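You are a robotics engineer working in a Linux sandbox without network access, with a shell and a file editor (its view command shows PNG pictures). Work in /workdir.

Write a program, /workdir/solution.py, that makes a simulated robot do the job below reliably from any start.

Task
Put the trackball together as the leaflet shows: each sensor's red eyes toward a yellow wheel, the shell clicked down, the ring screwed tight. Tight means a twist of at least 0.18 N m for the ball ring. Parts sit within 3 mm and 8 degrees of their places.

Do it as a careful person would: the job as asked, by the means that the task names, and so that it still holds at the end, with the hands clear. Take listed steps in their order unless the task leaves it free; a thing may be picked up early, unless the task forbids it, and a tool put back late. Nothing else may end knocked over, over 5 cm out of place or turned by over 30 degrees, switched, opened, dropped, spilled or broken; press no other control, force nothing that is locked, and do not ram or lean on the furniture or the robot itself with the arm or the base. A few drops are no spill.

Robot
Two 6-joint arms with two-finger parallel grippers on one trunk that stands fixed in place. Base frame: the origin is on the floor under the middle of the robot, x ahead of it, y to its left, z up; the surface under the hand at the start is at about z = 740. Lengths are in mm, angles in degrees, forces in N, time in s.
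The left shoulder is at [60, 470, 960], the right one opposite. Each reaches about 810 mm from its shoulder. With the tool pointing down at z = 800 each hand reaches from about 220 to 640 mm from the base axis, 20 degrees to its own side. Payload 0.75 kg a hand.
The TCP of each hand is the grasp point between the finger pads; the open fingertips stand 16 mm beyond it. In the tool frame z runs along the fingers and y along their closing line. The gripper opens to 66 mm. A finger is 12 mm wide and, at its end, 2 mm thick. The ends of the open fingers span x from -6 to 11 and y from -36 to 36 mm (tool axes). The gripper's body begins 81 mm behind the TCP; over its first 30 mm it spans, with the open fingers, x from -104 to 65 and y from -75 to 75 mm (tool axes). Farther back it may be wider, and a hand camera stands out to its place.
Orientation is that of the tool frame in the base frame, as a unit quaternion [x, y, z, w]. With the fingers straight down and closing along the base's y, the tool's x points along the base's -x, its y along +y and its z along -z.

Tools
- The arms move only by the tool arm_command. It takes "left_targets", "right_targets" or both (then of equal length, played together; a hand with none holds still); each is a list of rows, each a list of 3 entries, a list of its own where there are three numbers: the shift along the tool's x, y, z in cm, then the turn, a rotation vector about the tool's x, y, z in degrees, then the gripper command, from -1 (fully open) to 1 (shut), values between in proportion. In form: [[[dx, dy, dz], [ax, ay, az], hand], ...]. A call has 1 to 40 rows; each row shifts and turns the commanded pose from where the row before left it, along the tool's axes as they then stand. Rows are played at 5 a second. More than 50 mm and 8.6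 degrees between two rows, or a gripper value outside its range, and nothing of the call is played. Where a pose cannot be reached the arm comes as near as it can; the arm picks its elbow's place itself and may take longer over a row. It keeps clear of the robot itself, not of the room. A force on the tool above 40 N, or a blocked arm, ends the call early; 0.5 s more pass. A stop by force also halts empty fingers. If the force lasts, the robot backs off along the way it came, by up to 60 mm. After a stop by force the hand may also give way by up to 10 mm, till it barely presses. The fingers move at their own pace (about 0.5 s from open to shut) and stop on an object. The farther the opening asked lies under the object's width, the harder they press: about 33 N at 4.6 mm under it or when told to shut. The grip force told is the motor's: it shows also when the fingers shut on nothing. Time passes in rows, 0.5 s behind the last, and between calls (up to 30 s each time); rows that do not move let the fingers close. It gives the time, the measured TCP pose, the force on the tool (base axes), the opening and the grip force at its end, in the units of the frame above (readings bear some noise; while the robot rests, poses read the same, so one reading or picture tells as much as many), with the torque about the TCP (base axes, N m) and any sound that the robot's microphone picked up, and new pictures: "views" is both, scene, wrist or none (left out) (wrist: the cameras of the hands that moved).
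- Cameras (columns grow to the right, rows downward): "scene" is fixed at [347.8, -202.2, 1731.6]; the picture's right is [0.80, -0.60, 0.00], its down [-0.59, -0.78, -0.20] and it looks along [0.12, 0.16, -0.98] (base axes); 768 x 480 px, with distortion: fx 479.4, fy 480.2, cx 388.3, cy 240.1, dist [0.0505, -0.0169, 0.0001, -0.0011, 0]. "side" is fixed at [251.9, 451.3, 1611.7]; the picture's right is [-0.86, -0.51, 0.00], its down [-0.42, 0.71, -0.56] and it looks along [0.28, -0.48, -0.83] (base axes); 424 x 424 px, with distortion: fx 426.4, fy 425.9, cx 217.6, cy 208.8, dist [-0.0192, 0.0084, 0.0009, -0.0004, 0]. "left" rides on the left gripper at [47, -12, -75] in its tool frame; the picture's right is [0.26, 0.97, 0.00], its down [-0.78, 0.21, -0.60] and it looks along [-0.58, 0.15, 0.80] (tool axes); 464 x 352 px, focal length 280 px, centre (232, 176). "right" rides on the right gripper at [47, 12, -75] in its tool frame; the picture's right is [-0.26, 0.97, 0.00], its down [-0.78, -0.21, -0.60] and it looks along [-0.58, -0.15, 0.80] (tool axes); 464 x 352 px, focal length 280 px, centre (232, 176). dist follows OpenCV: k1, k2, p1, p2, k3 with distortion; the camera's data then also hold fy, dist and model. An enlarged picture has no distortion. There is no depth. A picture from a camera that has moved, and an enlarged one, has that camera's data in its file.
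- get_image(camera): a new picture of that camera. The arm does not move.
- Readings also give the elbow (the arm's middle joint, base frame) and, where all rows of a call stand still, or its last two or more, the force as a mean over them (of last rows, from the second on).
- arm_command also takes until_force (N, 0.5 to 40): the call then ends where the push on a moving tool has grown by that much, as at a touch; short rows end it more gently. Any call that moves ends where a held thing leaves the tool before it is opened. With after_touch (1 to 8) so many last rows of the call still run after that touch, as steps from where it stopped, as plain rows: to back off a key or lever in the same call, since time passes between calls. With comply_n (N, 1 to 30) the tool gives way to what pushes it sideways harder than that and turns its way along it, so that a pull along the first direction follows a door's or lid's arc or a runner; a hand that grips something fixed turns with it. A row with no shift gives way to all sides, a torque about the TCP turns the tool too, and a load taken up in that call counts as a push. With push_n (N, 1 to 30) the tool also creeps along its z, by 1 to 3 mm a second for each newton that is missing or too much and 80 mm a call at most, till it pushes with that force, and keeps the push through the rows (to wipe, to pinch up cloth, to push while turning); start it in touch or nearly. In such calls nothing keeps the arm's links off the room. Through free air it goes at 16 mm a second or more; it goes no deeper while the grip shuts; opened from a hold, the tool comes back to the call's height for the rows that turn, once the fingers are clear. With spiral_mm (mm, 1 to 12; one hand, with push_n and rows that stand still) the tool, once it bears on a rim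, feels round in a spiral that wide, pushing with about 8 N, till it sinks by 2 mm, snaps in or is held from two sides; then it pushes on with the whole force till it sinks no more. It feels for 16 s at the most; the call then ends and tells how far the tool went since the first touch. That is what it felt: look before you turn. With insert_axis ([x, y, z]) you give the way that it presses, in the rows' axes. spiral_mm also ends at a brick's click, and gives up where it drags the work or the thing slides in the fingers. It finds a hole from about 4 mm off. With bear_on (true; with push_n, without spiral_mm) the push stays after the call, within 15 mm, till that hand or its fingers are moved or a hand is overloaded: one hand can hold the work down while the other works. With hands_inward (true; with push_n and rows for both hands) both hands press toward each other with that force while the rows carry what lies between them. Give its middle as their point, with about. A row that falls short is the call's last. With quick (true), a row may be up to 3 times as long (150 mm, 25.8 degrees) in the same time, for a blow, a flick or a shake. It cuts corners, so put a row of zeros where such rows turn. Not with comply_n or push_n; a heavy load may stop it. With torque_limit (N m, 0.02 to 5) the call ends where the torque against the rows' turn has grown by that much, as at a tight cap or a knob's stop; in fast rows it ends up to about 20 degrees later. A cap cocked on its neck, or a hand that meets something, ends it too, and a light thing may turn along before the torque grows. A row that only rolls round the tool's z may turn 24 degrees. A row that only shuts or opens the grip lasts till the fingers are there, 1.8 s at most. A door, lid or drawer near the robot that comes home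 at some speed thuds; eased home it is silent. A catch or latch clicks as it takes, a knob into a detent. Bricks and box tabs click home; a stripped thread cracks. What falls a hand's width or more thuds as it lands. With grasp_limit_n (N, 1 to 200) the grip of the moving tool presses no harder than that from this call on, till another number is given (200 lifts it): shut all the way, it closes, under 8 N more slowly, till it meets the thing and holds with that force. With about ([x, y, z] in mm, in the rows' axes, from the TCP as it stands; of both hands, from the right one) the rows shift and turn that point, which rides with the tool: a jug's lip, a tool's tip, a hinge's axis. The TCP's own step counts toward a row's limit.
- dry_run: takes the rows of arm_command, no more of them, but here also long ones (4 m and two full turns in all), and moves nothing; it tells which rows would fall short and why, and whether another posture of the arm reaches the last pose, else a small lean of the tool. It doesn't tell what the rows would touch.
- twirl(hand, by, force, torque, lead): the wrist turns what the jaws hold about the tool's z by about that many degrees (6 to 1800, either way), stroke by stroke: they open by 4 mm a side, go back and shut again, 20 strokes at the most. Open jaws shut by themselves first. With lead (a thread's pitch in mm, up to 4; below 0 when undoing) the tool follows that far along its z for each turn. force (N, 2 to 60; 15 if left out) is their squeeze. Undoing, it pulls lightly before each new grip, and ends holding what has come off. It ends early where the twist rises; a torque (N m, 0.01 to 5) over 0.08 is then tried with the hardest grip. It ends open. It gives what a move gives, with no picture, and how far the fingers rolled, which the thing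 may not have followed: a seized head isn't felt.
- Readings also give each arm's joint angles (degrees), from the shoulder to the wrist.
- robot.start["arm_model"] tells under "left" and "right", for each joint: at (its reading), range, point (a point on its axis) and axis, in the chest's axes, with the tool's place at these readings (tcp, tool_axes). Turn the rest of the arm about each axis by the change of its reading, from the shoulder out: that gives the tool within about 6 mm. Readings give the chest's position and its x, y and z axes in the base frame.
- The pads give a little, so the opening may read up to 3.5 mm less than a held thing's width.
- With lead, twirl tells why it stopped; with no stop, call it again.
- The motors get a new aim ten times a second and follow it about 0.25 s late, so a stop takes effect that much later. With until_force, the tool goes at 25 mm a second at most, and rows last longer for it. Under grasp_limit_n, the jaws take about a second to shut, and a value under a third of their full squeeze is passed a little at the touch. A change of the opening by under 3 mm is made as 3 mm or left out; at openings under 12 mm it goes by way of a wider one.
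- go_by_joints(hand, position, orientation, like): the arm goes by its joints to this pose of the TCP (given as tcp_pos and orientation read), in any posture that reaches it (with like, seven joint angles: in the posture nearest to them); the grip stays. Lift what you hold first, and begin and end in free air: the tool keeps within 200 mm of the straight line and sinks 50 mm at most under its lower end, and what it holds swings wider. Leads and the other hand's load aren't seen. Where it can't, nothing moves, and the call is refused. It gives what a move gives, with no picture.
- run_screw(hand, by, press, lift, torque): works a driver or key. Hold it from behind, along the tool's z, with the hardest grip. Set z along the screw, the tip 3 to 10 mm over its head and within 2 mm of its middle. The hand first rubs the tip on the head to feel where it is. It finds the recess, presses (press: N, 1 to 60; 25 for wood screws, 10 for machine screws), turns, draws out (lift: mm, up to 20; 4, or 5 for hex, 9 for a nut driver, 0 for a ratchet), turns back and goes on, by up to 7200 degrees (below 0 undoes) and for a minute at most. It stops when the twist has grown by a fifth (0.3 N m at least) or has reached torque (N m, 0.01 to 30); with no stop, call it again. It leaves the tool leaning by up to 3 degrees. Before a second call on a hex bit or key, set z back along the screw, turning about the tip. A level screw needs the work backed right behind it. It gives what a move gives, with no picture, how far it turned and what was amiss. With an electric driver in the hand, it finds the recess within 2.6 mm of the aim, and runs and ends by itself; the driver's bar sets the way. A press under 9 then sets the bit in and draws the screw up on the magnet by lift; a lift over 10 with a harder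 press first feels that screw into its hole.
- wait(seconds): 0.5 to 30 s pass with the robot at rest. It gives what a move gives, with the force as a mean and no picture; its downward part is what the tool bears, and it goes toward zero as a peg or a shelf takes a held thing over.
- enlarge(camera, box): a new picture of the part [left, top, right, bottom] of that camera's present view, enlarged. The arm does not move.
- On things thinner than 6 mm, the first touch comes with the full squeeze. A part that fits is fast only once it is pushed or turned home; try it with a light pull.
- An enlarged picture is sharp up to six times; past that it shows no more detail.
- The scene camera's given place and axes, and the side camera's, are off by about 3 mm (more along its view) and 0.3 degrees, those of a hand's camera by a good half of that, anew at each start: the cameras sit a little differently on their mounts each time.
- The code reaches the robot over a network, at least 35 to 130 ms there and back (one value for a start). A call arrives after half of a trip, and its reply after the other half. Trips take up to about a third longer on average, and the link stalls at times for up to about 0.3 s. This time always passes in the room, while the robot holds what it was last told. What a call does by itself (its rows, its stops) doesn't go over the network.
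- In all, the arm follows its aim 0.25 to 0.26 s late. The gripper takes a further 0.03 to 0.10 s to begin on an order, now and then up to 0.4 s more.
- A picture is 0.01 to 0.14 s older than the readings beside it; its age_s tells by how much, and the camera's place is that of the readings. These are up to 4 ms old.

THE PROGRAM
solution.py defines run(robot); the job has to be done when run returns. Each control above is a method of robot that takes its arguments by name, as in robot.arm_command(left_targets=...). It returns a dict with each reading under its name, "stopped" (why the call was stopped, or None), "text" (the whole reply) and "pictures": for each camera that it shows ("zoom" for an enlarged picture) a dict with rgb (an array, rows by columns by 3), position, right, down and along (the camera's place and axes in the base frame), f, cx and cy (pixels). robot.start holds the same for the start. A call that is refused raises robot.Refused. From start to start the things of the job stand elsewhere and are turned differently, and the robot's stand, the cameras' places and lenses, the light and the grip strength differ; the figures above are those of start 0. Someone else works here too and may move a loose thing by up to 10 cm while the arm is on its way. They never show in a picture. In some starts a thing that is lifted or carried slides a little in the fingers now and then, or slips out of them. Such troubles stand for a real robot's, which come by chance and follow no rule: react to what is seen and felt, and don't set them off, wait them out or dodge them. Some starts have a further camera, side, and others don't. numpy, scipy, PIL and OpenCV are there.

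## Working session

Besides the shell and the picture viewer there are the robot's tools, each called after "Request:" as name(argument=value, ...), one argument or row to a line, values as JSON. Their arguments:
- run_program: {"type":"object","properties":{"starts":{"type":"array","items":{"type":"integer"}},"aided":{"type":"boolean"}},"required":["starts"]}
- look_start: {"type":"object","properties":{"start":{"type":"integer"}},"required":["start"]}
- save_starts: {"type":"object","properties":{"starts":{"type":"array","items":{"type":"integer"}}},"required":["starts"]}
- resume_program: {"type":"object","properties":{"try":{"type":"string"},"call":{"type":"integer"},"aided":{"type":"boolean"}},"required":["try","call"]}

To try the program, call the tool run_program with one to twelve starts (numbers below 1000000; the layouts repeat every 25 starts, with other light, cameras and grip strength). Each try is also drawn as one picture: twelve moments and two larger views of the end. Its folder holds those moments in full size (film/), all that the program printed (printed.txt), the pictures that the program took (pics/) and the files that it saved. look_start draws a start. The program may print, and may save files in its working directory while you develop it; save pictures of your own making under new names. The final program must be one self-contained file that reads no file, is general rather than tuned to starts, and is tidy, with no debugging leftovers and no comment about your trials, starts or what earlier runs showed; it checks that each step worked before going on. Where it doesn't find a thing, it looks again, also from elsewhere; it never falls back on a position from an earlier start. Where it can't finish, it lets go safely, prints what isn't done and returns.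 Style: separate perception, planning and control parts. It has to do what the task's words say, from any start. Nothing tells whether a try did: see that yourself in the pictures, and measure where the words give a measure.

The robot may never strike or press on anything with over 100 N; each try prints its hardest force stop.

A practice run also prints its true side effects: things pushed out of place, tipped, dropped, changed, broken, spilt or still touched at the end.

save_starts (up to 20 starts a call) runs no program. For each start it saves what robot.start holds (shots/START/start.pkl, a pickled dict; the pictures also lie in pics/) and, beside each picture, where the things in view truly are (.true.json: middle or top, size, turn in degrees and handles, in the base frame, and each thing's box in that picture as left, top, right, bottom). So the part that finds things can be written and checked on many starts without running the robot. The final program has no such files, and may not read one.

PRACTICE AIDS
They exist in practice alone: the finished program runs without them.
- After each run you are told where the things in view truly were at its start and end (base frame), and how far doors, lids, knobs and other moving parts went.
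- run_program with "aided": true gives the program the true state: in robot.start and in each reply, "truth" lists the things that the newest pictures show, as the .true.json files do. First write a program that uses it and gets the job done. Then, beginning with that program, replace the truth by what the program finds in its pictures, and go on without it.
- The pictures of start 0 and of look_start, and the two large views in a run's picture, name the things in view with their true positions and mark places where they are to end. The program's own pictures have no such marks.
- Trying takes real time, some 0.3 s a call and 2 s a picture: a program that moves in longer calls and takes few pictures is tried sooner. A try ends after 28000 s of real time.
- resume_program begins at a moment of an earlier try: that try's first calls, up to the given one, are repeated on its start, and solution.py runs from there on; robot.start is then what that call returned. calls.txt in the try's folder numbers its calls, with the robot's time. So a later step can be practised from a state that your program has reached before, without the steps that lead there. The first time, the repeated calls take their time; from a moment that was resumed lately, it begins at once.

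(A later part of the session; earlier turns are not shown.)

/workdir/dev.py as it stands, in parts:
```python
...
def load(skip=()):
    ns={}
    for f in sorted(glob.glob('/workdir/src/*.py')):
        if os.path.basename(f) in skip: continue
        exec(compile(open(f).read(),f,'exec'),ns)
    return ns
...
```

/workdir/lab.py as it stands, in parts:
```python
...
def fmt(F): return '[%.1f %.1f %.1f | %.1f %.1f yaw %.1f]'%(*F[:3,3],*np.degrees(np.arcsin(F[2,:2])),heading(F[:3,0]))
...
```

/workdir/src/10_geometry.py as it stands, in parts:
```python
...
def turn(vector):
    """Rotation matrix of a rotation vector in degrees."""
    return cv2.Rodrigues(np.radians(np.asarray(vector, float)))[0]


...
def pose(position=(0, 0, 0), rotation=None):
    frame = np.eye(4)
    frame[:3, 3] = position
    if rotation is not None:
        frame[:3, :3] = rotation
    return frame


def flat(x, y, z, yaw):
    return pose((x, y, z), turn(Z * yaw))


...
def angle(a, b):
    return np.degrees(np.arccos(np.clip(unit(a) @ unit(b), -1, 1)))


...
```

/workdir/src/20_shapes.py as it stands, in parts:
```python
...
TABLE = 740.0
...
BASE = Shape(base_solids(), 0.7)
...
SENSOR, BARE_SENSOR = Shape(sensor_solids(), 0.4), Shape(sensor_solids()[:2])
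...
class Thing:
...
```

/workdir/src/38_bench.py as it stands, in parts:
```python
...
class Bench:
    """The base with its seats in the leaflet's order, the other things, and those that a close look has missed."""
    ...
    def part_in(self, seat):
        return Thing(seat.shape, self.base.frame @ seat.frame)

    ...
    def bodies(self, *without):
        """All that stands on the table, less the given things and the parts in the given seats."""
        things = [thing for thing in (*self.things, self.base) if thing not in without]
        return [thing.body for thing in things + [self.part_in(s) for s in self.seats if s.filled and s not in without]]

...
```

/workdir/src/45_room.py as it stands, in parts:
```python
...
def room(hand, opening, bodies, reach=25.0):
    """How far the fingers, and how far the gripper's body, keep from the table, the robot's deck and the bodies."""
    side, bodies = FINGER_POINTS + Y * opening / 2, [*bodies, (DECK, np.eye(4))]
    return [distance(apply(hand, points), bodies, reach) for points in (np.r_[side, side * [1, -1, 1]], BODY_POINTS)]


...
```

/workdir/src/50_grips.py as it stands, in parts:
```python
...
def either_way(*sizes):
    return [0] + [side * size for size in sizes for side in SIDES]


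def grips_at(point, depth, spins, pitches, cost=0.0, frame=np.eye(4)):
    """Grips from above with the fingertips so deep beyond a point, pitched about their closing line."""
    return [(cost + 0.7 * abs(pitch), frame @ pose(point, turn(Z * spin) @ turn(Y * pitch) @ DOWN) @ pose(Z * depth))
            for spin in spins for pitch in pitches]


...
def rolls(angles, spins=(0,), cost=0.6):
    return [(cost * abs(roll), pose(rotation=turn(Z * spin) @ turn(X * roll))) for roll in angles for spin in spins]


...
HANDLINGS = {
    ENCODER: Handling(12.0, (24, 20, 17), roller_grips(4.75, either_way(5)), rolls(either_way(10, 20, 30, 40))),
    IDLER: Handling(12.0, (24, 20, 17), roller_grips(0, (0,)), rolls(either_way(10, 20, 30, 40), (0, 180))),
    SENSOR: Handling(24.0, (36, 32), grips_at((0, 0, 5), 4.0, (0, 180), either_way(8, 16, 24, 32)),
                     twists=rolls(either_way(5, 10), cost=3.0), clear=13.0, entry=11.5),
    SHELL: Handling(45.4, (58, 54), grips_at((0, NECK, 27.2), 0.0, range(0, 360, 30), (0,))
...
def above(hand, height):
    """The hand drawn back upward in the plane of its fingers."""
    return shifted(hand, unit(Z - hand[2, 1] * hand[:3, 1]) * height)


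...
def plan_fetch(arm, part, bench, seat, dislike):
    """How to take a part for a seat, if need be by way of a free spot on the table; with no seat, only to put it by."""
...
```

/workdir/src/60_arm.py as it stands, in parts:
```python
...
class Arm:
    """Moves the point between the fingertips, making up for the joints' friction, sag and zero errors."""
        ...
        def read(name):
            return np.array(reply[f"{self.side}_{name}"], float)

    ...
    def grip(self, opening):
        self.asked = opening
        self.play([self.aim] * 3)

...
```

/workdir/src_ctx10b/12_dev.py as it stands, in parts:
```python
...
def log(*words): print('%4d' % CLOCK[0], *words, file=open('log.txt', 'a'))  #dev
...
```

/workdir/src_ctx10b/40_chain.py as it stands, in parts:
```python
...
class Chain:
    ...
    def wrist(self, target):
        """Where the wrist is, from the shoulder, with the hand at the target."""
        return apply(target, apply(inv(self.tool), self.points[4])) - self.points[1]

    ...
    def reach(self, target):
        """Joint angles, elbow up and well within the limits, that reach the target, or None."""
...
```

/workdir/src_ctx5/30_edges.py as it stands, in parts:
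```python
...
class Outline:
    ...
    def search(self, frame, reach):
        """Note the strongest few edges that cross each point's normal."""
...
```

```bash
cd /workdir && cat lab.py && cat > ts4.py <<'E'
from lab import *
b=Bench(); b.base=Thing(BASE,flat(300,25,TABLE,4))
for s in b.seats[:3]: s.filled=True
H=HANDLINGS[SENSOR]
for k in (3,4):
  seat=b.seats[k]; goal=b.part_in(seat)
  for pitch in (-32,-24,-16,-8,0,8,16,24,32):
    o='seat%d pitch %3d'%(k,pitch)
    for spin in (0,180):
      for dx,dz in ((0,0),(1,0),(-1,0),(0,-1),(0,-2)):
        g=grips_at((dx,0,5+dz),4.0,(spin,),(pitch,))[0][1]
        hand=goal.frame@g
        r=[room(above(hand,1.5),24,b.bodies())[0]]+[min(room(above(hand,h),w,b.bodies())[0] for h in (1.5,10)) for w in (36,32)]
        o+=' | %4.1f %4.1f %4.1f'%tuple(r)
      o+='\n               '
    print(o.rstrip())
E
OMP_NUM_THREADS=1 python ts4.py
```

```text
from dev import *
import time
SHAPES={'trackball base':BASE,'encoder roller':ENCODER,'sensor board':SENSOR,'idler roller':IDLER,'trackball shell':SHELL,'ball ring':RING,'tracker ball':BALL,'shell holder':SHELL_HOLDER,'roller holder':ROLLER_HOLDER}
DROP={'trackball base':12,'trackball shell':16,'ball ring':5,'shell holder':14,'roller holder':14}
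def truth_things(reply):
    out=[]
    for t in reply['truth'] if isinstance(reply['truth'],list) else reply['truth']['things']:
        if t['name'] in SHAPES or t['name']=='tracker ball':
            c=np.array(t['centre'],float); c[2]-=DROP.get(t['name'],0)
            out.append(Thing(SHAPES.get(t['name']),flat(*c,t['yaw'])))
    return out
N=[0]
def note(tag,view,items=(),others=(),k=1.5):
    N[0]+=1
    cv2.imwrite('dbg_%02d_%s.jpg'%(N[0],tag),draw(view,items,others,k=k,gain=1.3))
    pickle.dump((view.picture,view.frame,[f for s,f in items]),open('dbg_%02d_%s.pkl'%(N[0],tag),'wb'))
def fmt(F): return '[%.1f %.1f %.1f | %.1f %.1f yaw %.1f]'%(*F[:3,3],*np.degrees(np.arcsin(F[2,:2])),heading(F[:3,0]))
def rel(A,B):
    D=inv(A)@B; return '(%.2f %.2f %.2f | %.1f %.1f %.1f)'%(*D[:3,3],*turn_of(D[:3,:3]))
class Proxy:
    def __init__(s,robot,start): s._r=robot; s.start=start; s.n=0; s.Refused=robot.Refused
    def __getattr__(s,k):
        f=getattr(s._r,k)
        def g(**kw): s.n+=1; return f(**kw)
        return g
def save_ckpt(name,robot,arms,extra):
    robot.wait(seconds=0.5)
    pickle.dump((robot.start,robot.n,[{k:v for k,v in a.__dict__.items() if k not in('robot','chain')} for a in arms],extra),open(f'/workdir/ckpt_{name}.pkl','wb')); print('CKPT',name,'call',robot.n)
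def load_ckpt(name,robot):
    start,n,ds,extra=pickle.load(open(f'/workdir/ckpt_{name}.pkl','rb')); robot=Proxy(robot,start); robot.n=n; arms=[]
    for d in ds: a=Arm(robot,d['side']); a.__dict__.update(d); arms.append(a)
    return robot,arms,extra

NS['note']=lambda *a: None
NS['log']=lambda *a: None
seat3 pitch -32 |  1.7  1.7  1.7 |  1.8  1.8  1.8 |  1.8  1.8  1.8 |  1.7  1.7  1.7 |  1.7  1.7  1.7
                |  2.6  2.6  2.6 |  1.9  1.9  1.9 |  1.8  1.8  1.8 |  2.4  2.4  2.4 |  2.0  2.0  2.0
seat3 pitch -24 |  1.8  1.8  1.8 |  1.9  1.9  1.9 |  1.7  1.7  1.7 |  1.4  1.4  1.4 |  1.0  1.0  1.0
                |  2.3  2.3  2.3 |  2.3  2.3  2.3 |  2.1  2.1  2.1 |  1.9  1.9  1.9 |  1.6  1.6  1.6
seat3 pitch -16 |  2.0  2.0  2.0 |  1.7  1.7  1.7 |  2.0  2.0  2.0 |  2.0  2.0  2.0 |  1.7  1.7  1.7
                |  1.8  1.8  1.8 |  2.8  2.8  2.8 |  2.7  2.7  2.7 |  1.8  1.8  1.8 |  1.8  1.8  1.8
seat3 pitch  -8 |  1.8  1.8  1.8 |  2.0  2.0  2.0 |  2.2  2.2  2.2 |  1.4  1.4  1.4 |  1.4  1.4  1.4
                |  2.3  2.3  2.3 |  2.2  2.2  2.2 |  2.1  2.1  2.1 |  2.3  2.3  2.3 |  2.3  2.3  2.3
seat3 pitch   0 |  2.5  2.5  2.5 |  1.8  1.8  1.8 |  1.8  1.8  1.8 |  2.1  2.1  2.1 |  1.7  1.7  1.7
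                |  2.5  2.5  2.5 |  1.8  1.8  1.8 |  1.8  1.8  1.8 |  2.1  2.1  2.1 |  1.7  1.7  1.7
seat3 pitch   8 |  2.3  2.3  2.3 |  2.2  2.2  2.2 |  2.1  2.1  2.1 |  2.3  2.3  2.3 |  2.3  2.3  2.3
                |  1.8  1.8  1.8 |  2.3  2.3  2.3 |  2.2  2.2  2.2 |  1.4  1.4  1.4 |  1.4  1.4  1.4
seat3 pitch  16 |  1.8  1.8  1.8 |  2.8  2.8  2.8 |  2.7  2.7  2.7 |  1.8  1.8  1.8 |  1.8  1.8  1.8
                |  2.0  2.0  2.0 |  1.7  1.7  1.7 |  2.0  2.0  2.0 |  2.0  2.0  2.0 |  1.9  1.9  1.9
seat3 pitch  24 |  2.2  2.2  2.2 |  2.3  2.3  2.3 |  2.1  2.1  2.1 |  1.9  1.9  1.9 |  1.6  1.6  1.6
                |  1.8  1.8  1.8 |  1.9  1.9  1.9 |  1.7  1.7  1.7 |  1.4  1.4  1.4 |  1.0  1.0  1.0
seat3 pitch  32 |  2.4  2.4  2.4 |  1.9  1.9  1.9 |  1.8  1.8  1.8 |  2.1  2.1  2.1 |  2.0  2.0  2.0
                |  1.7  1.7  1.7 |  2.0  2.0  2.0 |  1.8  1.8  1.8 |  1.7  1.7  1.7 |  1.7  1.7  1.7
seat4 pitch -32 |  3.7  3.2  3.4 |  3.3  3.2  3.4 |  4.5  3.2  3.4 |  3.5  3.2  3.4 |  2.5  2.9  2.5
                |  3.8  3.2  3.4 |  3.5  3.2  3.4 |  4.2  3.2  3.4 |  3.5  3.2  3.4 |  2.5  2.9  2.5
seat4 pitch -24 |  3.9  3.2  3.7 |  3.0  3.2  3.7 |  4.7  3.2  3.7 |  3.9  3.2  3.4 |  2.9  2.9  2.9
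                |  3.8  3.2  3.7 |  3.8  3.2  3.7 |  4.6  3.2  3.7 |  3.6  3.2  3.4 |  2.9  2.9  2.9
seat4 pitch -16 |  4.0  3.2  4.3 |  3.2  3.2  4.3 |  4.9  3.2  4.3 |  4.0  3.2  3.9 |  3.3  3.2  3.3
                |  4.2  3.2  4.3 |  3.5  3.2  4.3 |  4.6  3.2  4.3 |  3.8  3.2  3.9 |  3.3  3.2  3.3
seat4 pitch  -8 |  4.1  3.6  4.3 |  3.3  3.6  4.3 |  4.7  3.6  4.3 |  3.9  3.2  4.3 |  3.7  3.2  3.9
                |  4.4  3.6  4.3 |  3.6  3.6  4.3 |  4.7  3.6  4.3 |  4.2  3.2  4.3 |  3.7  3.2  3.9
seat4 pitch   0 |  3.9  4.0  4.3 |  3.4  4.0  4.3 |  4.6  4.0  4.3 |  3.6  3.6  4.3 |  3.6  3.2  4.3
                |  4.3  4.0  4.3 |  3.7  4.0  4.3 |  5.1  4.0  4.3 |  4.3  3.6  4.3 |  4.1  3.2  4.3
seat4 pitch   8 |  3.7  3.5  4.3 |  3.6  3.5  4.3 |  4.6  3.5  4.3 |  3.7  3.2  4.3 |  3.7  3.2  3.9
                |  4.4  3.5  4.3 |  3.5  3.5  4.3 |  5.4  3.5  4.3 |  4.4  3.2  4.3 |  3.9  3.2  3.9
seat4 pitch  16 |  3.9  3.2  4.1 |  3.2  3.2  4.1 |  4.1  3.2  4.1 |  3.7  3.2  3.7 |  3.3  3.2  3.3
                |  4.2  3.2  4.1 |  3.2  3.2  4.1 |  4.7  3.2  4.1 |  4.2  3.2  3.7 |  3.3  3.2  3.3
seat4 pitch  24 |  3.7  3.2  3.4 |  3.2  3.2  3.4 |  3.7  3.2  3.4 |  3.3  3.2  3.4 |  2.9  2.9  2.9
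                |  3.9  3.2  3.4 |  3.0  3.2  3.4 |  4.7  3.2  3.4 |  3.9  3.2  3.4 |  2.9  2.9  2.9
seat4 pitch  32 |  3.3  3.2  3.4 |  3.3  3.2  3.4 |  3.9  3.2  3.4 |  3.0  2.9  3.4 |  2.5  2.5  2.5
                |  3.7  3.2  3.4 |  3.3  3.2  3.4 |  4.2  3.2  3.4 |  3.5  2.9  3.4 |  2.5  2.5  2.5
```

```bash
cd /workdir && cat src/60_arm.py
```

```text
# ----------------------------------------------------------------------------- control: one arm

SLACK = np.array([0.31, 0.66, 0.42, 0.07, 0.08, 0.23])
AIM_SCATTER = np.array([0.11, 0.16, 0.23, 0.13, 0.22, 0.19])
STIFFNESS = np.radians([45.0, 150.0, 170.0, 10.0, 37.0, 10.0]) * 1000
ZERO_SPREAD = np.array([0.7, 0.7, 1.0, 1.5, 2.0, 2.0])
ZERO_DRIFT = np.array([0.1, 0.15, 0.15, 0.3, 0.3, 0.3])
FULL_OPENING = 66.0
TRANSIT = TABLE + 105
NO_FORCE = np.zeros(3)


class Setback(Exception):
    """A step did not go as planned; the job looks again and retries."""


class Arm:
    """Moves the point between the fingertips, making up for the joints' friction, sag and zero errors."""

    def __init__(self, robot, side):
        start = robot.start
        self.robot, self.side, self.sign = robot, side, 1 if side == "left" else -1
        chest = pose(start["chest position"], Rotation.from_matrix(np.array(start["chest axes"]).T).as_matrix())
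        self.chain = Chain(start["arm_model"][side], chest)
        self.home = pose((120, 230 * self.sign, 950), DOWN)
        self.zero_error, self.zero_spread = np.zeros(6), np.diag(ZERO_SPREAD ** 2)
        self.sag = np.array([0.0, 0.32, -0.55, 0.0, -0.08, 0.0])
        self.sag_spread = np.square([0.03, 0.15, 0.15, 0.04, 0.05, 0.05])
        self.sounds = ""
        self.take(start)
        self.aim, self.learnt_at, self.asked = self.hand, self.joints, FULL_OPENING
        lens = apply(inv(self.hand), start["pictures"][side]["position"])
        self.mount = pose(lens, turn(Z * -15 * self.sign) @ turn(Y * -36.65) @ turn(Z * 90))
        self.calibrated = self.oriented = False
        self.load = self.handling = None

    def take(self, reply):
        def read(name):
            return np.array(reply[f"{self.side}_{name}"], float)

        reading = pose(read("tcp_pos"), Rotation.from_quat(read("orientation")).as_matrix()) @ TIP
        rough = read("joint angles")[JOINTS]
        exact = self.chain.inverse(reading, rough)
        self.joints = rough if exact is None else exact
        self.opening, self.twist = float(read("gripper_width")), -read("wrist_torque") @ reading[:3, 2]
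        self.sounds += "".join(line for line in reply["text"].splitlines() if line.startswith("heard"))
        self.force = read("ft_force")
        CLOCK[0] = reply["time_s"]  #dev
        if "heard" in reply["text"]: log('   SOUND', [l for l in reply['text'].splitlines() if 'heard' in l][:2])  #dev

    def call(self, control, **arguments):
        try:
            reply = control(**arguments)
        except self.robot.Refused as refusal:
            raise Setback(f"a move of the {self.side} arm was refused: {refusal}") from refusal
        self.take(reply)
        if reply["stopped"]:
            self.aim = self.chain.forward(self.joints)
            raise Setback(f"the {self.side} arm was {reply['stopped']}")
        if "out of reach" in reply["text"]:
            log(reply["text"])  #dev
            self.aim = self.aim_for(self.joints)
            raise Setback(f"the {self.side} arm fell short")

    @property
    def hand(self):
        return self.chain.forward(self.joints + self.zero_error)

    @property
    def rolled(self):
        """The last joint's angle, counted about the tool's z."""
        return self.joints[5] * self.chain.roll_sign

    @property
    def carried(self):
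        """The load where it is now."""
        return Thing(self.load.shape, self.hand @ self.load.frame)

    def learn_errors(self, seen, known, doubt):
        """Revise the joints' zero errors by a thing seen at one pose and known, within doubt, to be at another.

        Returns the seen pose as the revised hand has it.
        """
        held = inv(self.hand) @ seen
        drift = ZERO_DRIFT * min(1.0, 0.15 + np.abs(self.joints - self.learnt_at).max() / 40)
        self.zero_spread += np.diag(drift ** 2)
        _, points, axes = self.chain.links(self.joints + self.zero_error)
        effect = np.r_[np.radians(np.cross(axes, seen[:3, 3] - points)).T, axes.T]
        miss = np.r_[known[:3, 3] - seen[:3, 3], turn_of(known[:3, :3] @ seen[:3, :3].T)]
        spread = effect @ self.zero_spread @ effect.T + np.diag(np.square(doubt))
        gain = self.zero_spread @ effect.T @ np.linalg.inv(spread)
        self.zero_error = self.zero_error + gain @ miss
        self.zero_spread -= gain @ effect @ self.zero_spread
        self.learnt_at = self.joints
        return self.hand @ held

    def doubt_errors(self):
        self.zero_spread, self.oriented = np.diag(ZERO_SPREAD ** 2), False

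    def send(self, steps):
        """Play (shift, turn) steps of the TCP, rounded as the robot rounds them, and keep track of the aim."""
        grip = float(np.clip(1 - 2 * self.asked / FULL_OPENING, -1, 1))
        for first in range(0, len(steps), 40):
            rows = []
            for shift, spin in steps[first:first + 40]:
                self.aim = stepped(self.aim, shift, spin)
                rows.append([(shift / 10).round(2).tolist(), spin.tolist(), grip])
            self.call(self.robot.arm_command, **{f"{self.side}_targets": rows})

    def play(self, aims):
        here, steps = self.aim, []
        for aim in aims:
            distance, twist = gap(here @ inv(TIP), aim @ inv(TIP))
            for left in range(int(max(distance / 45, twist / 8.3)) + 1, 0, -1):
                change = TIP @ inv(here) @ blend(here, aim, 1 / left) @ inv(TIP)
                steps.append((change[:3, 3].round(1), turn_of(change[:3, :3]).round(1)))
                here = stepped(here, *steps[-1])
        self.send(steps)

    def aim_for(self, readings, way=0.0, force=NO_FORCE):
        """The aim that holds the joints at these readings while they go that way and the hand exerts that force."""
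        tool, jacobian = self.chain.jacobian(readings)
        lever = np.linalg.norm((apply(tool, -110 * Z) - self.chain.points[1])[:2])
        lead = way * SLACK + jacobian[:3].T @ force * np.degrees(1) / STIFFNESS
        return self.chain.forward(readings + self.sag + lead - 0.00315 * lever * np.eye(6)[1])

    def follow(self, *legs, force=NO_FORCE, onward=None):
        """Run through legs of true joint angles; returns how far each joint ends short, and whether it moved.

        On the last leg the joints take up their slack toward the change of angles that is to follow, if one is given.
        """
        here, aims, moved = self.joints, [], False
        for leg in legs:
            readings = np.array(leg) - self.zero_error
            ways = np.clip(np.diff(np.r_[[here], readings], axis=0) * len(leg) / 0.06, -1, 1)
            moved |= np.abs(ways[-1]) > 0.9
            if leg is legs[-1] and onward is not None:
                ways[:] = np.clip(onward / 0.08, -1, 1)
            aims += [self.aim_for(joints, way, force) for joints, way in zip([here, *readings], [ways[0], *ways])]
            aims.append(aims[-1])
            self.sag_spread += (AIM_SCATTER / 3) ** 2 * min(1.0, 0.1 + np.abs(readings[-1] - here).max() / 40)
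            here = readings[-1]
        self.play(aims)
        return here - self.joints, moved

    def follow_freely(self, *legs, onward=None):
        """Follow legs through free air, and learn the joints' sag from where they end."""
        short, moved = self.follow(*legs, onward=onward)
        gain = moved * self.sag_spread / (self.sag_spread + AIM_SCATTER ** 2)
        self.sag += gain * np.clip(short, -1.0, 1.0)
        self.sag_spread *= 1 - gain

    def line(self, start, end, step):
        """True joint angles along a straight line, easing in and out."""
        distance, twist = gap(start, end)
        leg = [self.joints + self.zero_error]
        for share in eased(int(max(distance / step, twist / 4)) + 1, 0.5):
            leg.append(self.chain.inverse(blend(start, end, share), leg[-1]))
            if leg[-1] is None:
                raise Setback(f"the {self.side} arm cannot reach")
        return leg[1:]

    def glide(self, target, step=6.0):
        self.follow_freely(self.line(self.hand, target, step))

    def reachable(self, target):
        hand = self.chain.leaning(target)
        if hand is None:
            raise Setback(f"the {self.side} arm cannot reach")
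        return hand

    def raised(self, hand):
        return self.reachable(shifted(hand, Z * max(0.0, TRANSIT - hand[2, 3])))

    def rise(self):
        if self.hand[2, 3] < TRANSIT - 8:
            self.glide(self.raised(self.hand), 9.0)

    def swing(self, target):
        """Go by the joints, at a height between those of both ends."""
        start, end = self.joints + self.zero_error, self.chain.reach(target)
        distance, twist = gap(self.hand, target)
        leg = []
        for share in eased(int(max(distance / 26, twist / 4.7, *np.abs(end - start) / (4, 4, 4, 4, 4, 5))) + 2, 0.7):
            joints = start + (end - start) * share
            hand = self.chain.forward(joints)
            hand[2, 3] = self.hand[2, 3] + (target[2, 3] - self.hand[2, 3]) * share
            levelled = self.chain.inverse(hand, joints)
            leg.append(joints if levelled is None else levelled)
        self.follow_freely(leg)

    def travel(self, target):
        """Go to a pose in free air; unless it is near, go up, across and down."""
        target = self.reachable(target)
        far = np.linalg.norm((target - self.hand)[:2, 3]) > 35
        if far or np.abs(self.chain.reach(target) - self.joints).max() > 40:
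            self.rise()
            self.swing(self.raised(target))
        if gap(self.hand, target)[0] > 4 or not far:
            self.glide(target, 8.0)

    def park(self):
        if gap(self.hand, self.home)[0] > 40:
            self.rise()
            self.swing(self.home)

    def go_home(self):
        """Park by the robot's own joint move, which also makes the aim known."""
        if self.hand[2, 3] < TRANSIT + 55:
            self.park()
        joints = self.chain.reach(self.home)
        aim = self.aim_for(joints - self.zero_error)
        tcp = aim @ inv(TIP)
        self.call(self.robot.go_by_joints, hand=self.side, position=tcp[:3, 3].tolist(),
                  orientation=Rotation.from_matrix(tcp[:3, :3]).as_quat().tolist(),
                  like=np.insert(joints, 2, 0.0).tolist())
        self.aim = aim

    def settle(self, target, within, way=-Z):
        """Come onto the target along the way that leads on from it, until the hand is that near to it sideways."""
        over = shifted(target, -2.5 * way)
        for attempt in range(12):
            last = self.line(over, target, 3.0)
            onward = self.line(target, shifted(target, 12 * way), 12.0)[-1] - last[-1]
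            self.follow_freely(self.line(self.hand, over, 3.0), last, onward=onward)
            miss = np.abs(self.hand[:3, 3] - target[:3, 3])
            if max(*miss[:2], miss[2] - 1.0) < within * (1 + max(0, attempt - 4) / 4):
                log('   settled', attempt + 1, rel(target, self.hand))  #dev
                return
        raise Setback(f"the {self.side} hand does not come to rest at its place")

    def nudge(self, shift):
        """Shift the aim slowly without turning it, which the arm does most truly."""
        count = int(np.ceil(np.linalg.norm(shift) / 0.9))
        self.play([shifted(self.aim, shift * (k + 1) / count) for k in range(count)])

    def sink(self, target, way=-Z):
        """Go that way until the hand is level with the target or held up; returns how far it is short."""
        lag = 0.0
        while True:
            short = (target - self.hand)[:3, 3] @ way
            if short < 0.6 or lag > (5.5 if self.force[2] > 5.5 else 10):
                return short
            step = np.clip(short, 1.0, 4.0)
            self.nudge(way * step)
            lag += step - (short - (target - self.hand)[:3, 3] @ way)
            log('      sink', rel(target, self.hand), 'lag %.1f' % lag, self.force)  #dev

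    def enclose(self, hand, clear, play):
        """Lower the open fingers from that high to a grip, centred within that play; returns whether they got there."""
        way = (hand - above(hand, 1))[:3, 3]
        for height in (clear, 1.5):
            self.settle(above(hand, height), 0.8, way)
            if self.sink(hand, way) > 3.0:
                return False
            if abs((inv(hand) @ self.hand)[1, 3]) < play:
                break
        return True

    def lean(self, hand, force, rows=3):
        """Aim so far beyond the given pose that the soft joints press with this force there."""
        readings = self.chain.inverse(hand, self.joints + self.zero_error) - self.zero_error
        way = np.clip(self.chain.jacobian(readings)[1][:3].T @ force * np.degrees(10) / STIFFNESS, -1, 1)
        aim = self.aim_for(readings, way, force)
        self.play([blend(self.aim, aim, min(1.0, (k + 1) / rows)) for k in range(rows + 1)])

    def relax(self):
        self.lean(self.hand, NO_FORCE, 2)

    def haul(self, path, friction):
        """Drag what the fingers hold through these poses, making up for its friction and for what the hand lags."""
        lag = np.zeros(3)
        for target in path:
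            way = unit((target - self.hand)[:3, 3] * [1, 1, 0])
            self.follow(self.line(self.hand, target, 5.0), force=friction * way + lag)
            lag += 0.08 * (target - self.hand)[:3, 3] * [1, 1, 0]
            log('      haul', (target - self.hand)[:3, 3], lag, self.force, self.opening)  #dev
            if np.linalg.norm(lag) > 8:
                raise Setback("the base does not slide")
        self.relax()

    def roll(self, degrees, pace):
        """Turn the last joint alone, by at most pace degrees a row."""
        count = max(1, int(np.ceil(abs(degrees) / pace)))
        self.send([(np.zeros(3), Z * round(degrees / count, 1))] * count)

    def idle_twist(self):
        """What the twist reads while the empty hand rolls on by a few degrees."""
        readings = []
        for _ in range(3):
            self.roll(2, 2)
            readings.append(self.twist)
        return np.mean(readings)

    def grip(self, opening):
        self.asked = opening
        self.play([self.aim] * 3)

    def let_go(self, opening):
        self.relax()
        self.load = None
        self.grip(opening)


def stepped(aim, shift, spin):
    return aim @ inv(TIP) @ pose(shift, turn(spin)) @ TIP


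def eased(count, ease):
    """Shares of a way, from just after 0 to 1, closer together at both ends."""
    shares = (np.arange(count) + 1) / count
    return shares - ease * np.sin(2 * np.pi * shares) / (2 * np.pi)
```

```bash
cd /workdir && cat > ts5.py <<'E'
from lab import *
class Rb: pass
for s,base,k,sf in ((5,(309.4,22.7,3.5),4,(575.4,161.4,762.5,-6.1,-2.1,-83.7)),(7,(286.1,30.6,-84.4),4,(553,118.4,768.1,-5,0.3,-90.1)),(20,(293.5,42.3,-168.1),4,(575.4,169.4,762.4,-5.9,0.3,-93.4))):
    r=Rb(); r.start=pickle.load(open(f'shots/{s}/start.pkl','rb')); arm=Arm(r,'left')
    b=Bench(); b.base=Thing(BASE,flat(*base[:2],TABLE,base[2]))
    for seat in b.seats[:k]: seat.filled=True
    F=flat(*sf[:3],sf[5])@pose(rotation=turn(Y*-sf[3])@turn(X*sf[4]))
    t=Thing(SENSOR,F); b.things=[t]
    print(s,fmt(F), arm.chain.limits.tolist())
    for c in (0.6,3):
        HANDLINGS[SENSOR].twists=rolls(either_way(5,10),cost=c)
        p=plan_fetch(arm,t,b,b.seats[k],lambda h:0)
        hand=b.part_in(b.seats[k]).frame@p.grip
        print('  cost',c,p.cost,'pitch %.0f'%angle(p.grip[:3,2],-Z),'pick',arm.chain.reach(F@p.offset),'seat',arm.chain.reach(hand),arm.chain.reach(above(hand,35)), np.linalg.norm(arm.chain.wrist(hand)),np.linalg.norm(arm.chain.wrist(above(hand,35))))
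    for spin in (0,180):
        for pitch in (-16,-8,0,8,16):
            g=grips_at((0,0,5),4.0,(spin,),(pitch,))[0][1]; hand=b.part_in(b.seats[k]).frame@g
            print('     ',spin,pitch,arm.chain.reach(F@g),arm.chain.reach(hand),'%.0f'%np.linalg.norm(arm.chain.wrist(hand)),room(hand,32,b.bodies()))
E
OMP_NUM_THREADS=1 python ts5.py
```

```text
5 [575.4 161.4 762.5 | -6.1 -2.1 yaw -83.7] [[-175.0, 175.0], [-104.0, 70.0], [2.0, 178.0], [-175.0, 175.0], [-105.0, 126.0], [-175.0, 175.0]]
  cost 0.6 27.639174936681453 pitch 8 pick [ 32.35  58.65  48.04  -3.7   66.05 -51.07] seat [ 61.48  59.33  47.09  -3.4   80.82 155.7 ] [ 61.48  56.52  45.79  -3.37  84.94 155.45] 576.4348696960993 578.5258182809533
  cost 3 51.63917493668146 pitch 8 pick [ 32.35  58.65  48.04  -3.7   66.05 -51.07] seat [ 61.48  59.33  47.09  -3.4   80.82 155.7 ] [ 61.48  56.52  45.79  -3.37  84.94 155.45] 576.4348696960993 578.5258182809533
      0 -16 None None 603 [np.float64(3.7466933645448393), 25.0]
      0 -8 None [ 61.48  59.33  47.09  -3.4   80.82 155.7 ] 576 [np.float64(4.245991342287262), 25.0]
      0 0 None [ 60.17  52.2   60.98   0.02  66.79 153.62] 550 [np.float64(4.280000000000015), 25.0]
      0 8 None [ 58.73  47.01  71.83   4.62  54.13 149.71] 523 [np.float64(4.123890714973946), 25.0]
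      0 16 None [ 57.16  43.21  80.87  11.58  42.44 142.98] 497 [np.float64(3.5048686597413905), 25.0]
      180 -16 None [ 57.42  43.73  79.53  11.24  43.28 -36.41] 501 [np.float64(3.7466933645448393), 25.0]
      180 -8 None [ 58.97  47.74  70.24   4.48  55.05 -29.92] 527 [np.float64(4.2459913422873115), 25.0]
      180 0 None [ 60.39  53.18  59.03  -0.02  67.84 -26.14] 554 [np.float64(4.280000000000015), 25.0]
      180 8 None [ 61.68  60.76  44.38  -3.4   82.2  -24.18] 581 [np.float64(4.123890714973946), 25.0]
      180 16 [ 27.43  62.11  41.43   9.84  72.83 121.48] None 607 [np.float64(3.5048686597413905), 25.0]
7 [553.0 118.4 768.1 | -5.0 0.3 yaw -90.1] [[-175.0, 175.0], [-104.0, 70.0], [2.0, 178.0], [-175.0, 175.0], [-105.0, 126.0], [-175.0, 175.0]]
  cost 0.6 17.19896700490345 pitch 8 pick [ 36.65  56.    52.53  -4.03  61.46 126.94] seat [ 70.72  42.15  81.46  -9.57  54.87 -98.31] [ 70.72  38.51  80.67  -9.1   59.24 -99.17] 495.5894165949575 497.98124135407284
  cost 3 37.10370173338654 pitch 8 pick [ 35.57  60.38  43.3   -0.58  70.28 124.99] seat [ 70.72  42.15  81.46  -9.57  54.87 -98.31] [ 70.72  38.51  80.67  -9.1   59.24 -99.17] 495.5894165949575 497.98124135407284
      0 -16 [ 32.5   61.16  42.16   9.62  70.77 -60.41] [ 73.52  41.88  83.21 -19.63  53.49  90.63] 490 [np.float64(3.746693364544811), np.float64(1.549237038743854)]
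      0 -8 None [70.21 42.26 81.08 -9.42 55.07 81.06] 497 [np.float64(4.245991342287233), np.float64(15.411195780236994)]
      0 0 None [66.93 43.45 78.33  0.05 58.24 72.46] 505 [np.float64(4.280000000000008), 25.0]
      0 8 None [63.77 45.42 74.97  8.47 62.73 65.23] 515 [np.float64(4.123890714973918), 25.0]
      0 16 None [60.79 48.13 70.99 15.82 68.23 59.5 ] 525 [np.float64(3.504868659741369), 25.0]
      180 -16 None [  61.24   47.66   71.65   15.83   67.9  -120.12] 524 [np.float64(3.746693364544818), 25.0]
      180 -8 None [  64.25   45.06   75.53    8.43   62.43 -114.31] 513 [np.float64(4.245991342287233), 25.0]
      180 0 None [  67.43   43.21   78.8    -0.05   57.98 -106.99] 504 [np.float64(4.280000000000015), 25.0]
      180 8 None [ 70.72  42.15  81.46  -9.57  54.87 -98.31] 496 [np.float64(4.123890714973918), 25.0]
      180 16 [ 32.12  60.4   43.85   9.79  69.88 119.01] [ 74.03  41.89  83.48 -19.8   53.36 -88.69] 489 [np.float64(3.504868659741369), np.float64(11.826664041721301)]
20 [575.4 169.4 762.4 | -5.9 0.3 yaw -93.4] [[-175.0, 175.0], [-104.0, 70.0], [2.0, 178.0], [-175.0, 175.0], [-105.0, 126.0], [-175.0, 175.0]]
  cost 0.6 13.832820559208336 pitch 0 pick [ 34.22  58.78  48.39 -11.19  67.32 -55.92] seat [ 62.94  35.17  94.71  -0.01  50.17 -15.2 ] [ 62.94  31.15  93.92  -0.01  54.98 -15.2 ] 452.07066142409315 454.8530108734698
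  cost 3 29.41091604003597 pitch 8 pick [ 30.28  58.51  48.17  -0.47  67.66 116.35] seat [ 61.68  30.85 103.79   3.71  37.7  160.75] [ 61.68  26.46 103.06   3.34  42.82 161.24] 418.7848849165478 421.58626565581693
      0 -16 [ 27.27  60.67  44.2    9.6   71.02 -69.03] [ 60.7   28.54 109.8   10.52  26.8  -26.22] 395 [np.float64(3.7466933645447824), np.float64(23.954707697669278)]
      0 -8 None [ 61.88  31.39 102.57   3.57  38.46 -18.91] 423 [np.float64(4.24599134228729), 25.0]
      0 0 None [ 62.94  35.17  94.71  -0.01  50.17 -15.2 ] 452 [np.float64(4.280000000000044), 25.0]
      0 8 None [ 63.86  39.78  86.21  -2.23  61.84 -13.09] 481 [np.float64(4.123890714973918), 25.0]
      0 16 None [ 64.67  45.16  76.99  -3.83  73.51 -11.88] 509 [np.float64(3.5048686597413905), 25.0]
      180 -16 None None 504 [np.float64(3.7466933645448677), 25.0]
      180 -8 None [ 63.71  38.97  87.65  -2.25  61.12 166.78] 476 [np.float64(4.245991342287233), 25.0]
      180 0 None [ 62.76  34.49  96.04   0.02  49.43 164.6 ] 447 [np.float64(4.280000000000015), 25.0]
      180 8 None [ 61.68  30.85 103.79   3.71  37.7  160.75] 419 [np.float64(4.123890714973946), 25.0]
      180 16 [ 26.83  60.15  45.4    9.76  70.38 110.37] [ 60.47  28.17 110.92  11.01  26.01 153.06] 391 [np.float64(3.504868659741362), np.float64(11.826664041721301)]
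```

```bash
cd /workdir && cat > sl.py <<'E'
import glob,sys,re
for d in sorted(glob.glob('runs/04[1-9]_start*')+glob.glob('runs/0[5-9]*_start*')):
    try: L=open(d+'/log.txt').read().splitlines()
    except: continue
    last='';phase=''
    for i,l in enumerate(L):
        if ' pick ' in l: last=l.split('pick ')[1].split('[')[0]; phase='pick'
        if 'lifted' in l: phase='lifted'
        if 'haul' in l: phase='haul'
        if re.search(r'\d seat ',l): phase='seat'
        if 'stroke' in l: last='ring-screw'; phase=''
        if 'left the tool' in l: print(d[5:],last,phase,l[:6],'|',L[i-1][:110])
E
python sl.py
```

```text
046_start106 base left  haul   59 S |   58       haul [ 1.39 -0.69  3.13] [ 2.3  -0.16  0.  ] [11.1 -6.2 -6.7] 5.4
046_start113 base right  haul   60 S |   58       haul [0.77 1.07 1.3 ] [0.6 0.2 0. ] [12.6  4.1  0.1] 7.3
046_start113 base right  haul  114 S |  113       haul [4.82 0.41 2.25] [0.39 0.03 0.  ] [16.3  8.8 -1.2] 7.6
046_start113 base right  haul  183 S |  181       haul [ 6.21 -1.15  3.07] [ 1.13 -0.23  0.  ] [14.7  6.6 -3.5] 7.6
046_start116 shell right  seat  462 S |  458 seat shell right
047_start132 base right  haul   65 S |   62       haul [-2.26  0.38 -0.47] [ 0.09 -0.01  0.  ] [12.   5.3 -0.3] 13.2
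047_start132 base right  haul  121 S |  119       haul [ 3.4  -0.53  0.76] [ 0.56 -0.19  0.  ] [14.5  8.3 -4.3] 13.0
048_start127 shell right  seat  538 S |  530   see#69 shell r5 s0.90 l0.99 /1 n183 (0.02 -0.04 0.02 | -0.1 0.0 0.0)
048_start128 shell right  pick  515 S |  512    width 44.1
048_start147 base left  haul   91 S |   89       haul [3.62 0.19 2.73] [0.96 0.1  0.  ] [14.6 -6.5 -3. ] 7.3
048_start149 base left  haul   51 S |   49       haul [ 3.51 -0.89  3.31] [ 1.52 -0.34  0.  ] [12.6 -5.6 -4.7] 7.2
048_start157 base right  haul   69 S |   67       haul [ 4.83 -1.99  0.65] [ 0.39 -0.16  0.  ] [15.1  3.9 -1.3] 12.9
048_start157 base right  haul  127 S |  125       haul [3.19 0.71 0.86] [ 0.7  -0.14  0.  ] [14.4  6.6 -2.6] 12.9
048_start163 base right  haul   65 S |   63       haul [1.02 0.07 0.  ] [0.32 0.29 0.  ] [11.9  3.5  0.3] 7.2
```

```bash
cd /workdir && grep -h "Setback" runs/04[678]_start*/log.txt | sed 's/^ *[0-9]* //; s/row [0-9]*/row N/' | sort | uniq -c | sort -rn; grep -n -B12 -A14 "not on the neck" runs/048_start154/log.txt | cut -c1-200
```

```text
     66 Setback: the sensor is not where it was.
     23 Setback: there is no room to take the idler roller.
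     11 Setback: the right arm was stopped in row N (right hand): the held thing left the tool; the commanded pose is now the measured one.
      6 Setback: the base is not where it was.
      4 Setback: the grip on the encoder roller failed.
      3 Setback: the sensor cannot be seated as it is held.
      3 Setback: the left arm was stopped in row N (left hand): the held thing left the tool; the commanded pose is now the measured one.
      3 Setback: the idler roller is not where it was.
      2 Setback: the ring is not where it was.
      2 Setback: the grip on the sensor failed.
      2 Setback: the grip on the idler roller failed.
      1 Setback: the ring is not on the neck.
      1 Setback: the idler roller is out of reach.
      1 Setback: the grip on the base failed.
      1 Setback: the ball cannot be seated as it is held.
266- 623       sink (0.51 0.05 -4.98 | -0.1 0.2 0.2) lag -0.8 [-2.6 -4.3  1.9]
267- 624       sink (0.75 0.04 -3.15 | -0.3 0.2 0.2) lag 1.4 [2.  1.8 6.6]
268- 626       sink (0.69 -0.02 -3.03 | -0.3 0.0 0.2) lag 4.4 [-3.7 -7.   8.8]
269- 627       sink (0.57 -0.10 -3.03 | -0.3 0.0 0.2) lag 7.4 [-1.  -2.3 13. ]
270- 627    down (0.64 0.01 0.02 | -0.1 0.5 179.8)
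271- 632   see#81 shell r12 s0.74 l0.83 /2 n149 (0.25 -0.23 -0.29 | 0.1 -0.0 -0.1)
272- 632    base [288.4 16.4 740.0 | 0.1 0.1 yaw -101.8] [ 1.57 -0.52  0.64 -4.1  -0.76 -5.68]
273- 632   see#82 ring r4 s0.75 l0.90 /1 n177 (0.38 0.04 0.16 | -0.5 -0.4 -1.9)
274- 641   see#83 shell r12 s0.99 l0.99 /1 n104 (0.87 0.99 0.67 | -0.4 0.3 0.1)
275- 641    base [289.7 14.3 740.1 | -0.1 -0.1 yaw -101.6] [ 1.58 -0.47  0.67 -4.32 -0.71 -5.66]
276- 641   see#84 ring r4 s0.81 l0.89 /1 n189 (-1.13 0.25 1.33 | -0.4 0.4 0.7)
277- 641   see#85 ring r12 s0.82 l0.89 /5 n190 (-1.13 0.19 1.42 | -0.5 0.4 0.6)
278: 641 Setback: the ring is not on the neck.
279- 651 survey scene shell(288 21 748;-102)3.8 leaflet(707 53 740;-88)1.6 roller h(520 172 740;-90)1.9 shell ho(522 -252 740;-83)7.3 ring(566 -311 749;-12)0.6 sensor(480 115 762;90)0.9 sensor(556 115
280- 651 survey side shell(288 21 748;-102)3.8 leaflet(707 53 740;-88)1.6 roller h(520 172 740;-90)1.9 shell ho(522 -252 740;-83)7.3 ring(566 -311 749;-12)0.6 sensor(480 115 762;90)0.9 sensor(556 115 
281- 669   see#86 shell r30 s0.79 l0.88 /6 n181 (8.13 1.93 -0.58 | -0.3 -0.1 0.2)
282- 669    base [287.2 15.7 740.0 | -0.1 -0.0 yaw -101.8] [ 1.96 -0.27  0.15 -4.59 -0.64 -5.  ]
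283- 669   see#87 ring r4 s0.82 l0.94 /1 n199 (-0.32 -0.23 0.63 | -0.1 0.6 0.6)
284- 678   see#88 shell r12 s0.99 l0.98 /1 n104 (-1.45 1.36 0.23 | 0.3 -0.2 -0.1)
285- 678    base [288.1 17.2 740.0 | 0.0 0.1 yaw -101.9] [ 1.92 -0.25  0.17 -4.34 -0.67 -5.06]
286- 678   see#89 ring r4 s0.81 l0.90 /1 n196 (-0.03 -0.07 0.28 | -0.7 -0.1 0.4)
287- 689    settled 2 (-0.16 0.39 1.30 | -0.1 0.1 -0.0)
288- 691       sink (0.21 0.15 -4.78 | -0.0 0.2 -0.0) lag 2.1 [-0.3  0.   2.1]
289- 692       sink (0.32 0.39 -0.89 | -0.0 0.1 -0.1) lag 2.2 [-0.4 -0.6  2.1]
290- 693       sink (0.46 0.39 -0.59 | -0.0 0.1 -0.1) lag 2.9 [-0.8  0.4  2.3]
291- 695 stroke 0 idle 0.11 height 38.3 width 52.2
292- 697       roll 3.0 j6 -158.2 twist 0.18 [ 1.2  1.1 10.1]
```

```bash
cd /workdir && cat src/36_handcam.py; cat src/10_geometry.py | sed -n 1,110p
```

```text
# ----------------------------------------------------------------------------- perception: the hand's camera

def hand_view(arm, points=None, margin=0.0):
    """A picture from the hand; with points, enlarged to hold them and a margin in mm around them."""
    frame = arm.hand @ arm.mount
    if points is None:
        return View(arm.robot.get_image(camera=arm.side)["pictures"][arm.side], frame)
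    whole = View(arm.robot.start["pictures"][arm.side], frame)
    pixels, pad = whole.project(points), margin * whole.scale(np.mean(points, 0))
    low, high = np.clip([pixels.min(0) - pad, pixels.max(0) + pad], 0, whole.size)
    half = np.clip(((high - low) / whole.size).max(), 1 / 6, 1) * whole.size / 2
    middle = np.clip((low + high) / 2, half, whole.size - half)
    box = np.r_[middle - half, middle + half].round().astype(int).tolist()
    return View(arm.robot.enlarge(camera=arm.side, box=box)["pictures"]["zoom"], frame)


def view_of(arm, thing, margin):
    return hand_view(arm, apply(thing.frame, thing.shape.corners), margin)


def own_fingers(arm):
    return [(fingers(arm.opening), arm.hand)]


def calibrate_mount(arm):
    """Find how the camera sits by the look of the fingers at two openings; returns whether that worked."""
    seen, slack = [], (6, 6, 6, 0.35, 0.35, 0.35)
    for opening in (16.0, 50.0):
        arm.grip(opening)
        seen.append((View(hand_view(arm).picture, arm.mount), fingers(arm.opening)))
    guesses = [matches(view, shape, [np.eye(4)], (), 5.0, slack)[0].frame for view, shape in seen]
    best = max((fit_shapes(seen, guess, (), (6, 4, 3), slack, 700) for guess in guesses), key=lambda fit: fit.score)
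    log('mount', arm.side, '%.2f' % best.score, rel(np.eye(4), best.frame))  #dev
    if best.score > 0.55:
        arm.mount = inv(best.frame) @ arm.mount
    return best.score > 0.55


def turned(spins, pitches=(0,)):
    return [pose(rotation=turn(Z * spin) @ turn(Y * pitch)) for spin in spins for pitch in pitches]


# The ways in which a thing may lie when only its level pose is known.
LIES = {ENCODER: turned((-6, 6), (-12, 6, 22)), IDLER: turned((-12, 0, 12), (-22, 0, 22)),
        SENSOR: turned((-6, 0, 6, 174, 180, 186)), RING: turned(range(0, 360, 60), (17,)),
        SHELL: turned((-4, 4)), BASE: turned((-4, 4)), BALL: []}
ROUND_ABOUT = {ENCODER: X, IDLER: X, RING: Z}
LEAST_LIKENESS = 0.25


def level(frame):
    return flat(*frame[:3, 3], heading(frame[:3, 0]))


def steadied(shape, frame, before):
    """The frame without any turn that the shape's roundness hides."""
    if shape not in ROUND_ABOUT:
        return frame
    axis = ROUND_ABOUT[shape]
    return pose(frame[:3, 3], turn_between(before[:3, :3] @ axis, frame[:3, :3] @ axis) @ before[:3, :3])


def rough_guesses(thing):
    return [thing.frame] + [level(thing.frame) @ lie for lie in LIES[thing.shape]]


def locate(view, shape, guesses, others, radius, swing=False, least_score=0.5, least_count=25):
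    """Where a view shows the shape, at most about radius mm from one of the guesses; None if it doesn't."""
    if shape is SENSOR:
        fits, least_score = board_matches(view, guesses, others, radius), max(least_score, 0.56)
    else:
        slack = (0.6 * radius,) * 3 + (0.01 if shape is BALL else 3 + 0.4 * radius,) * 3
        fits = matches(view, shape, guesses, others, radius, slack, swing)
    likenesses = [likeness(view, shape, fit.frame, others) for fit in fits]
    fit, alike = max(zip(fits, likenesses), key=lambda pair: pair[0].score + 0.5 * pair[1])
    note(view, shape, guesses, others, fit, radius, swing, 's%.2f l%.2f /%d' % (fit.score, alike, len(fits)))  #dev
    unmistakable = fit.score >= 0.85 and fit.count >= 100
    if fit.score < least_score or fit.count < least_count or (alike < LEAST_LIKENESS and not unmistakable):
        return None
    return steadied(shape, fit.frame, guesses[0])


def find_on(view, shape, base, others):
    """Where a view shows the shape lying anywhere on the base, or None."""
    height = 16 + KINDS[shape].rise
    guesses = [base.frame @ flat(0, 0, height, yaw) for yaw in range(0, 360, 15 if shape is not BALL else 360)]
    rough = matches(view, shape, guesses, [], 80, (10, 10, 10, 15, 15, 15))
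    taken = [frame for other, frame in others if other is shape]
    for fit in rough[:4]:
        seen = locate(view, shape, rough_guesses(Thing(shape, fit.frame)), others, 10, least_score=0.65)
        if seen is not None and all(gap(seen, frame)[0] > 8 for frame in taken):
            return seen
    return None
# ----------------------------------------------------------------------------- geometry

X, Y, Z = np.eye(3)
DOWN = np.diag([-1.0, 1.0, -1.0])


def unit(v):
    v = np.asarray(v, float)
    return v / np.maximum(np.linalg.norm(v, axis=-1, keepdims=True), 1e-12)


def turn(vector):
    """Rotation matrix of a rotation vector in degrees."""
    return cv2.Rodrigues(np.radians(np.asarray(vector, float)))[0]


def turn_of(rotation):
    """Rotation vector, in degrees, of a rotation matrix."""
    return Rotation.from_matrix(rotation).as_rotvec(degrees=True)


def turn_between(a, b):
    """The shortest rotation that takes direction a to direction b."""
    axis = np.cross(unit(a), unit(b))
    return turn(unit(axis) * np.degrees(np.arctan2(np.linalg.norm(axis), unit(a) @ unit(b))))


def pose(position=(0, 0, 0), rotation=None):
    frame = np.eye(4)
    frame[:3, 3] = position
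    if rotation is not None:
        frame[:3, :3] = rotation
    return frame


def flat(x, y, z, yaw):
    return pose((x, y, z), turn(Z * yaw))


def inv(frame):
    return pose(-frame[:3, :3].T @ frame[:3, 3], frame[:3, :3].T)


def apply(frame, points):
    return np.asarray(points, float) @ frame[:3, :3].T + frame[:3, 3]


def shifted(frame, shift):
    return pose(frame[:3, 3] + shift, frame[:3, :3])


def swivel(point, vector):
    """A turn by a rotation vector about a point."""
    return pose(point, turn(vector)) @ pose(-point)


def blend(a, b, share):
    rotation = a[:3, :3] @ turn(turn_of(a[:3, :3].T @ b[:3, :3]) * share)
    return pose(a[:3, 3] + (b[:3, 3] - a[:3, 3]) * share, rotation)


def gap(a, b):
    """Distance and angle between two poses."""
    return np.linalg.norm(a[:3, 3] - b[:3, 3]), np.linalg.norm(turn_of(a[:3, :3].T @ b[:3, :3]))


def heading(vector):
    return np.degrees(np.arctan2(vector[1], vector[0]))


def angle(a, b):
    return np.degrees(np.arccos(np.clip(unit(a) @ unit(b), -1, 1)))


def wrap(degrees):
    return (degrees + 180) % 360 - 180


def spots(xs, ys):
    return np.array(list(itertools.product(xs, ys)), float)


def grid(xs, ys, z, spacing):
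    xs, ys = (np.linspace(a, b, int(abs(b - a) / spacing) + 2) for a, b in (xs, ys))
    return np.insert(spots(xs, ys), 2, z, axis=1)


class Solid:
    """A convex body of one colour; trace tells which of its edges show reliably: "all", "outline" or None."""

    def __init__(self, corners, colour, trace="all"):
        self.corners = np.asarray(corners, float)
        self.colour = np.asarray(colour, float)
        self.trace = trace
        hull = ConvexHull(self.corners)
        self.planes = hull.equations[np.unique(np.round(hull.equations, 4) + 0.0, axis=0, return_index=True)[1]]
        ends, sides = [], []
        for i, (triangle, others) in enumerate(zip(hull.simplices, hull.neighbors)):
            for k, j in enumerate(others):
                if j > i and hull.equations[i, :3] @ hull.equations[j, :3] < 0.99999:
                    ends.append(self.corners[np.delete(triangle, k)])
                    sides.append(hull.equations[[i, j], :3])
        self.ends, self.sides = np.array(ends), np.array(sides)

    def moved(self, frame):
        return Solid(apply(frame, self.corners), self.colour, self.trace)


def block(xs, ys, zs, colour, trace="all"):
    return Solid(list(itertools.product(xs, ys, zs)), colour, trace)
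```

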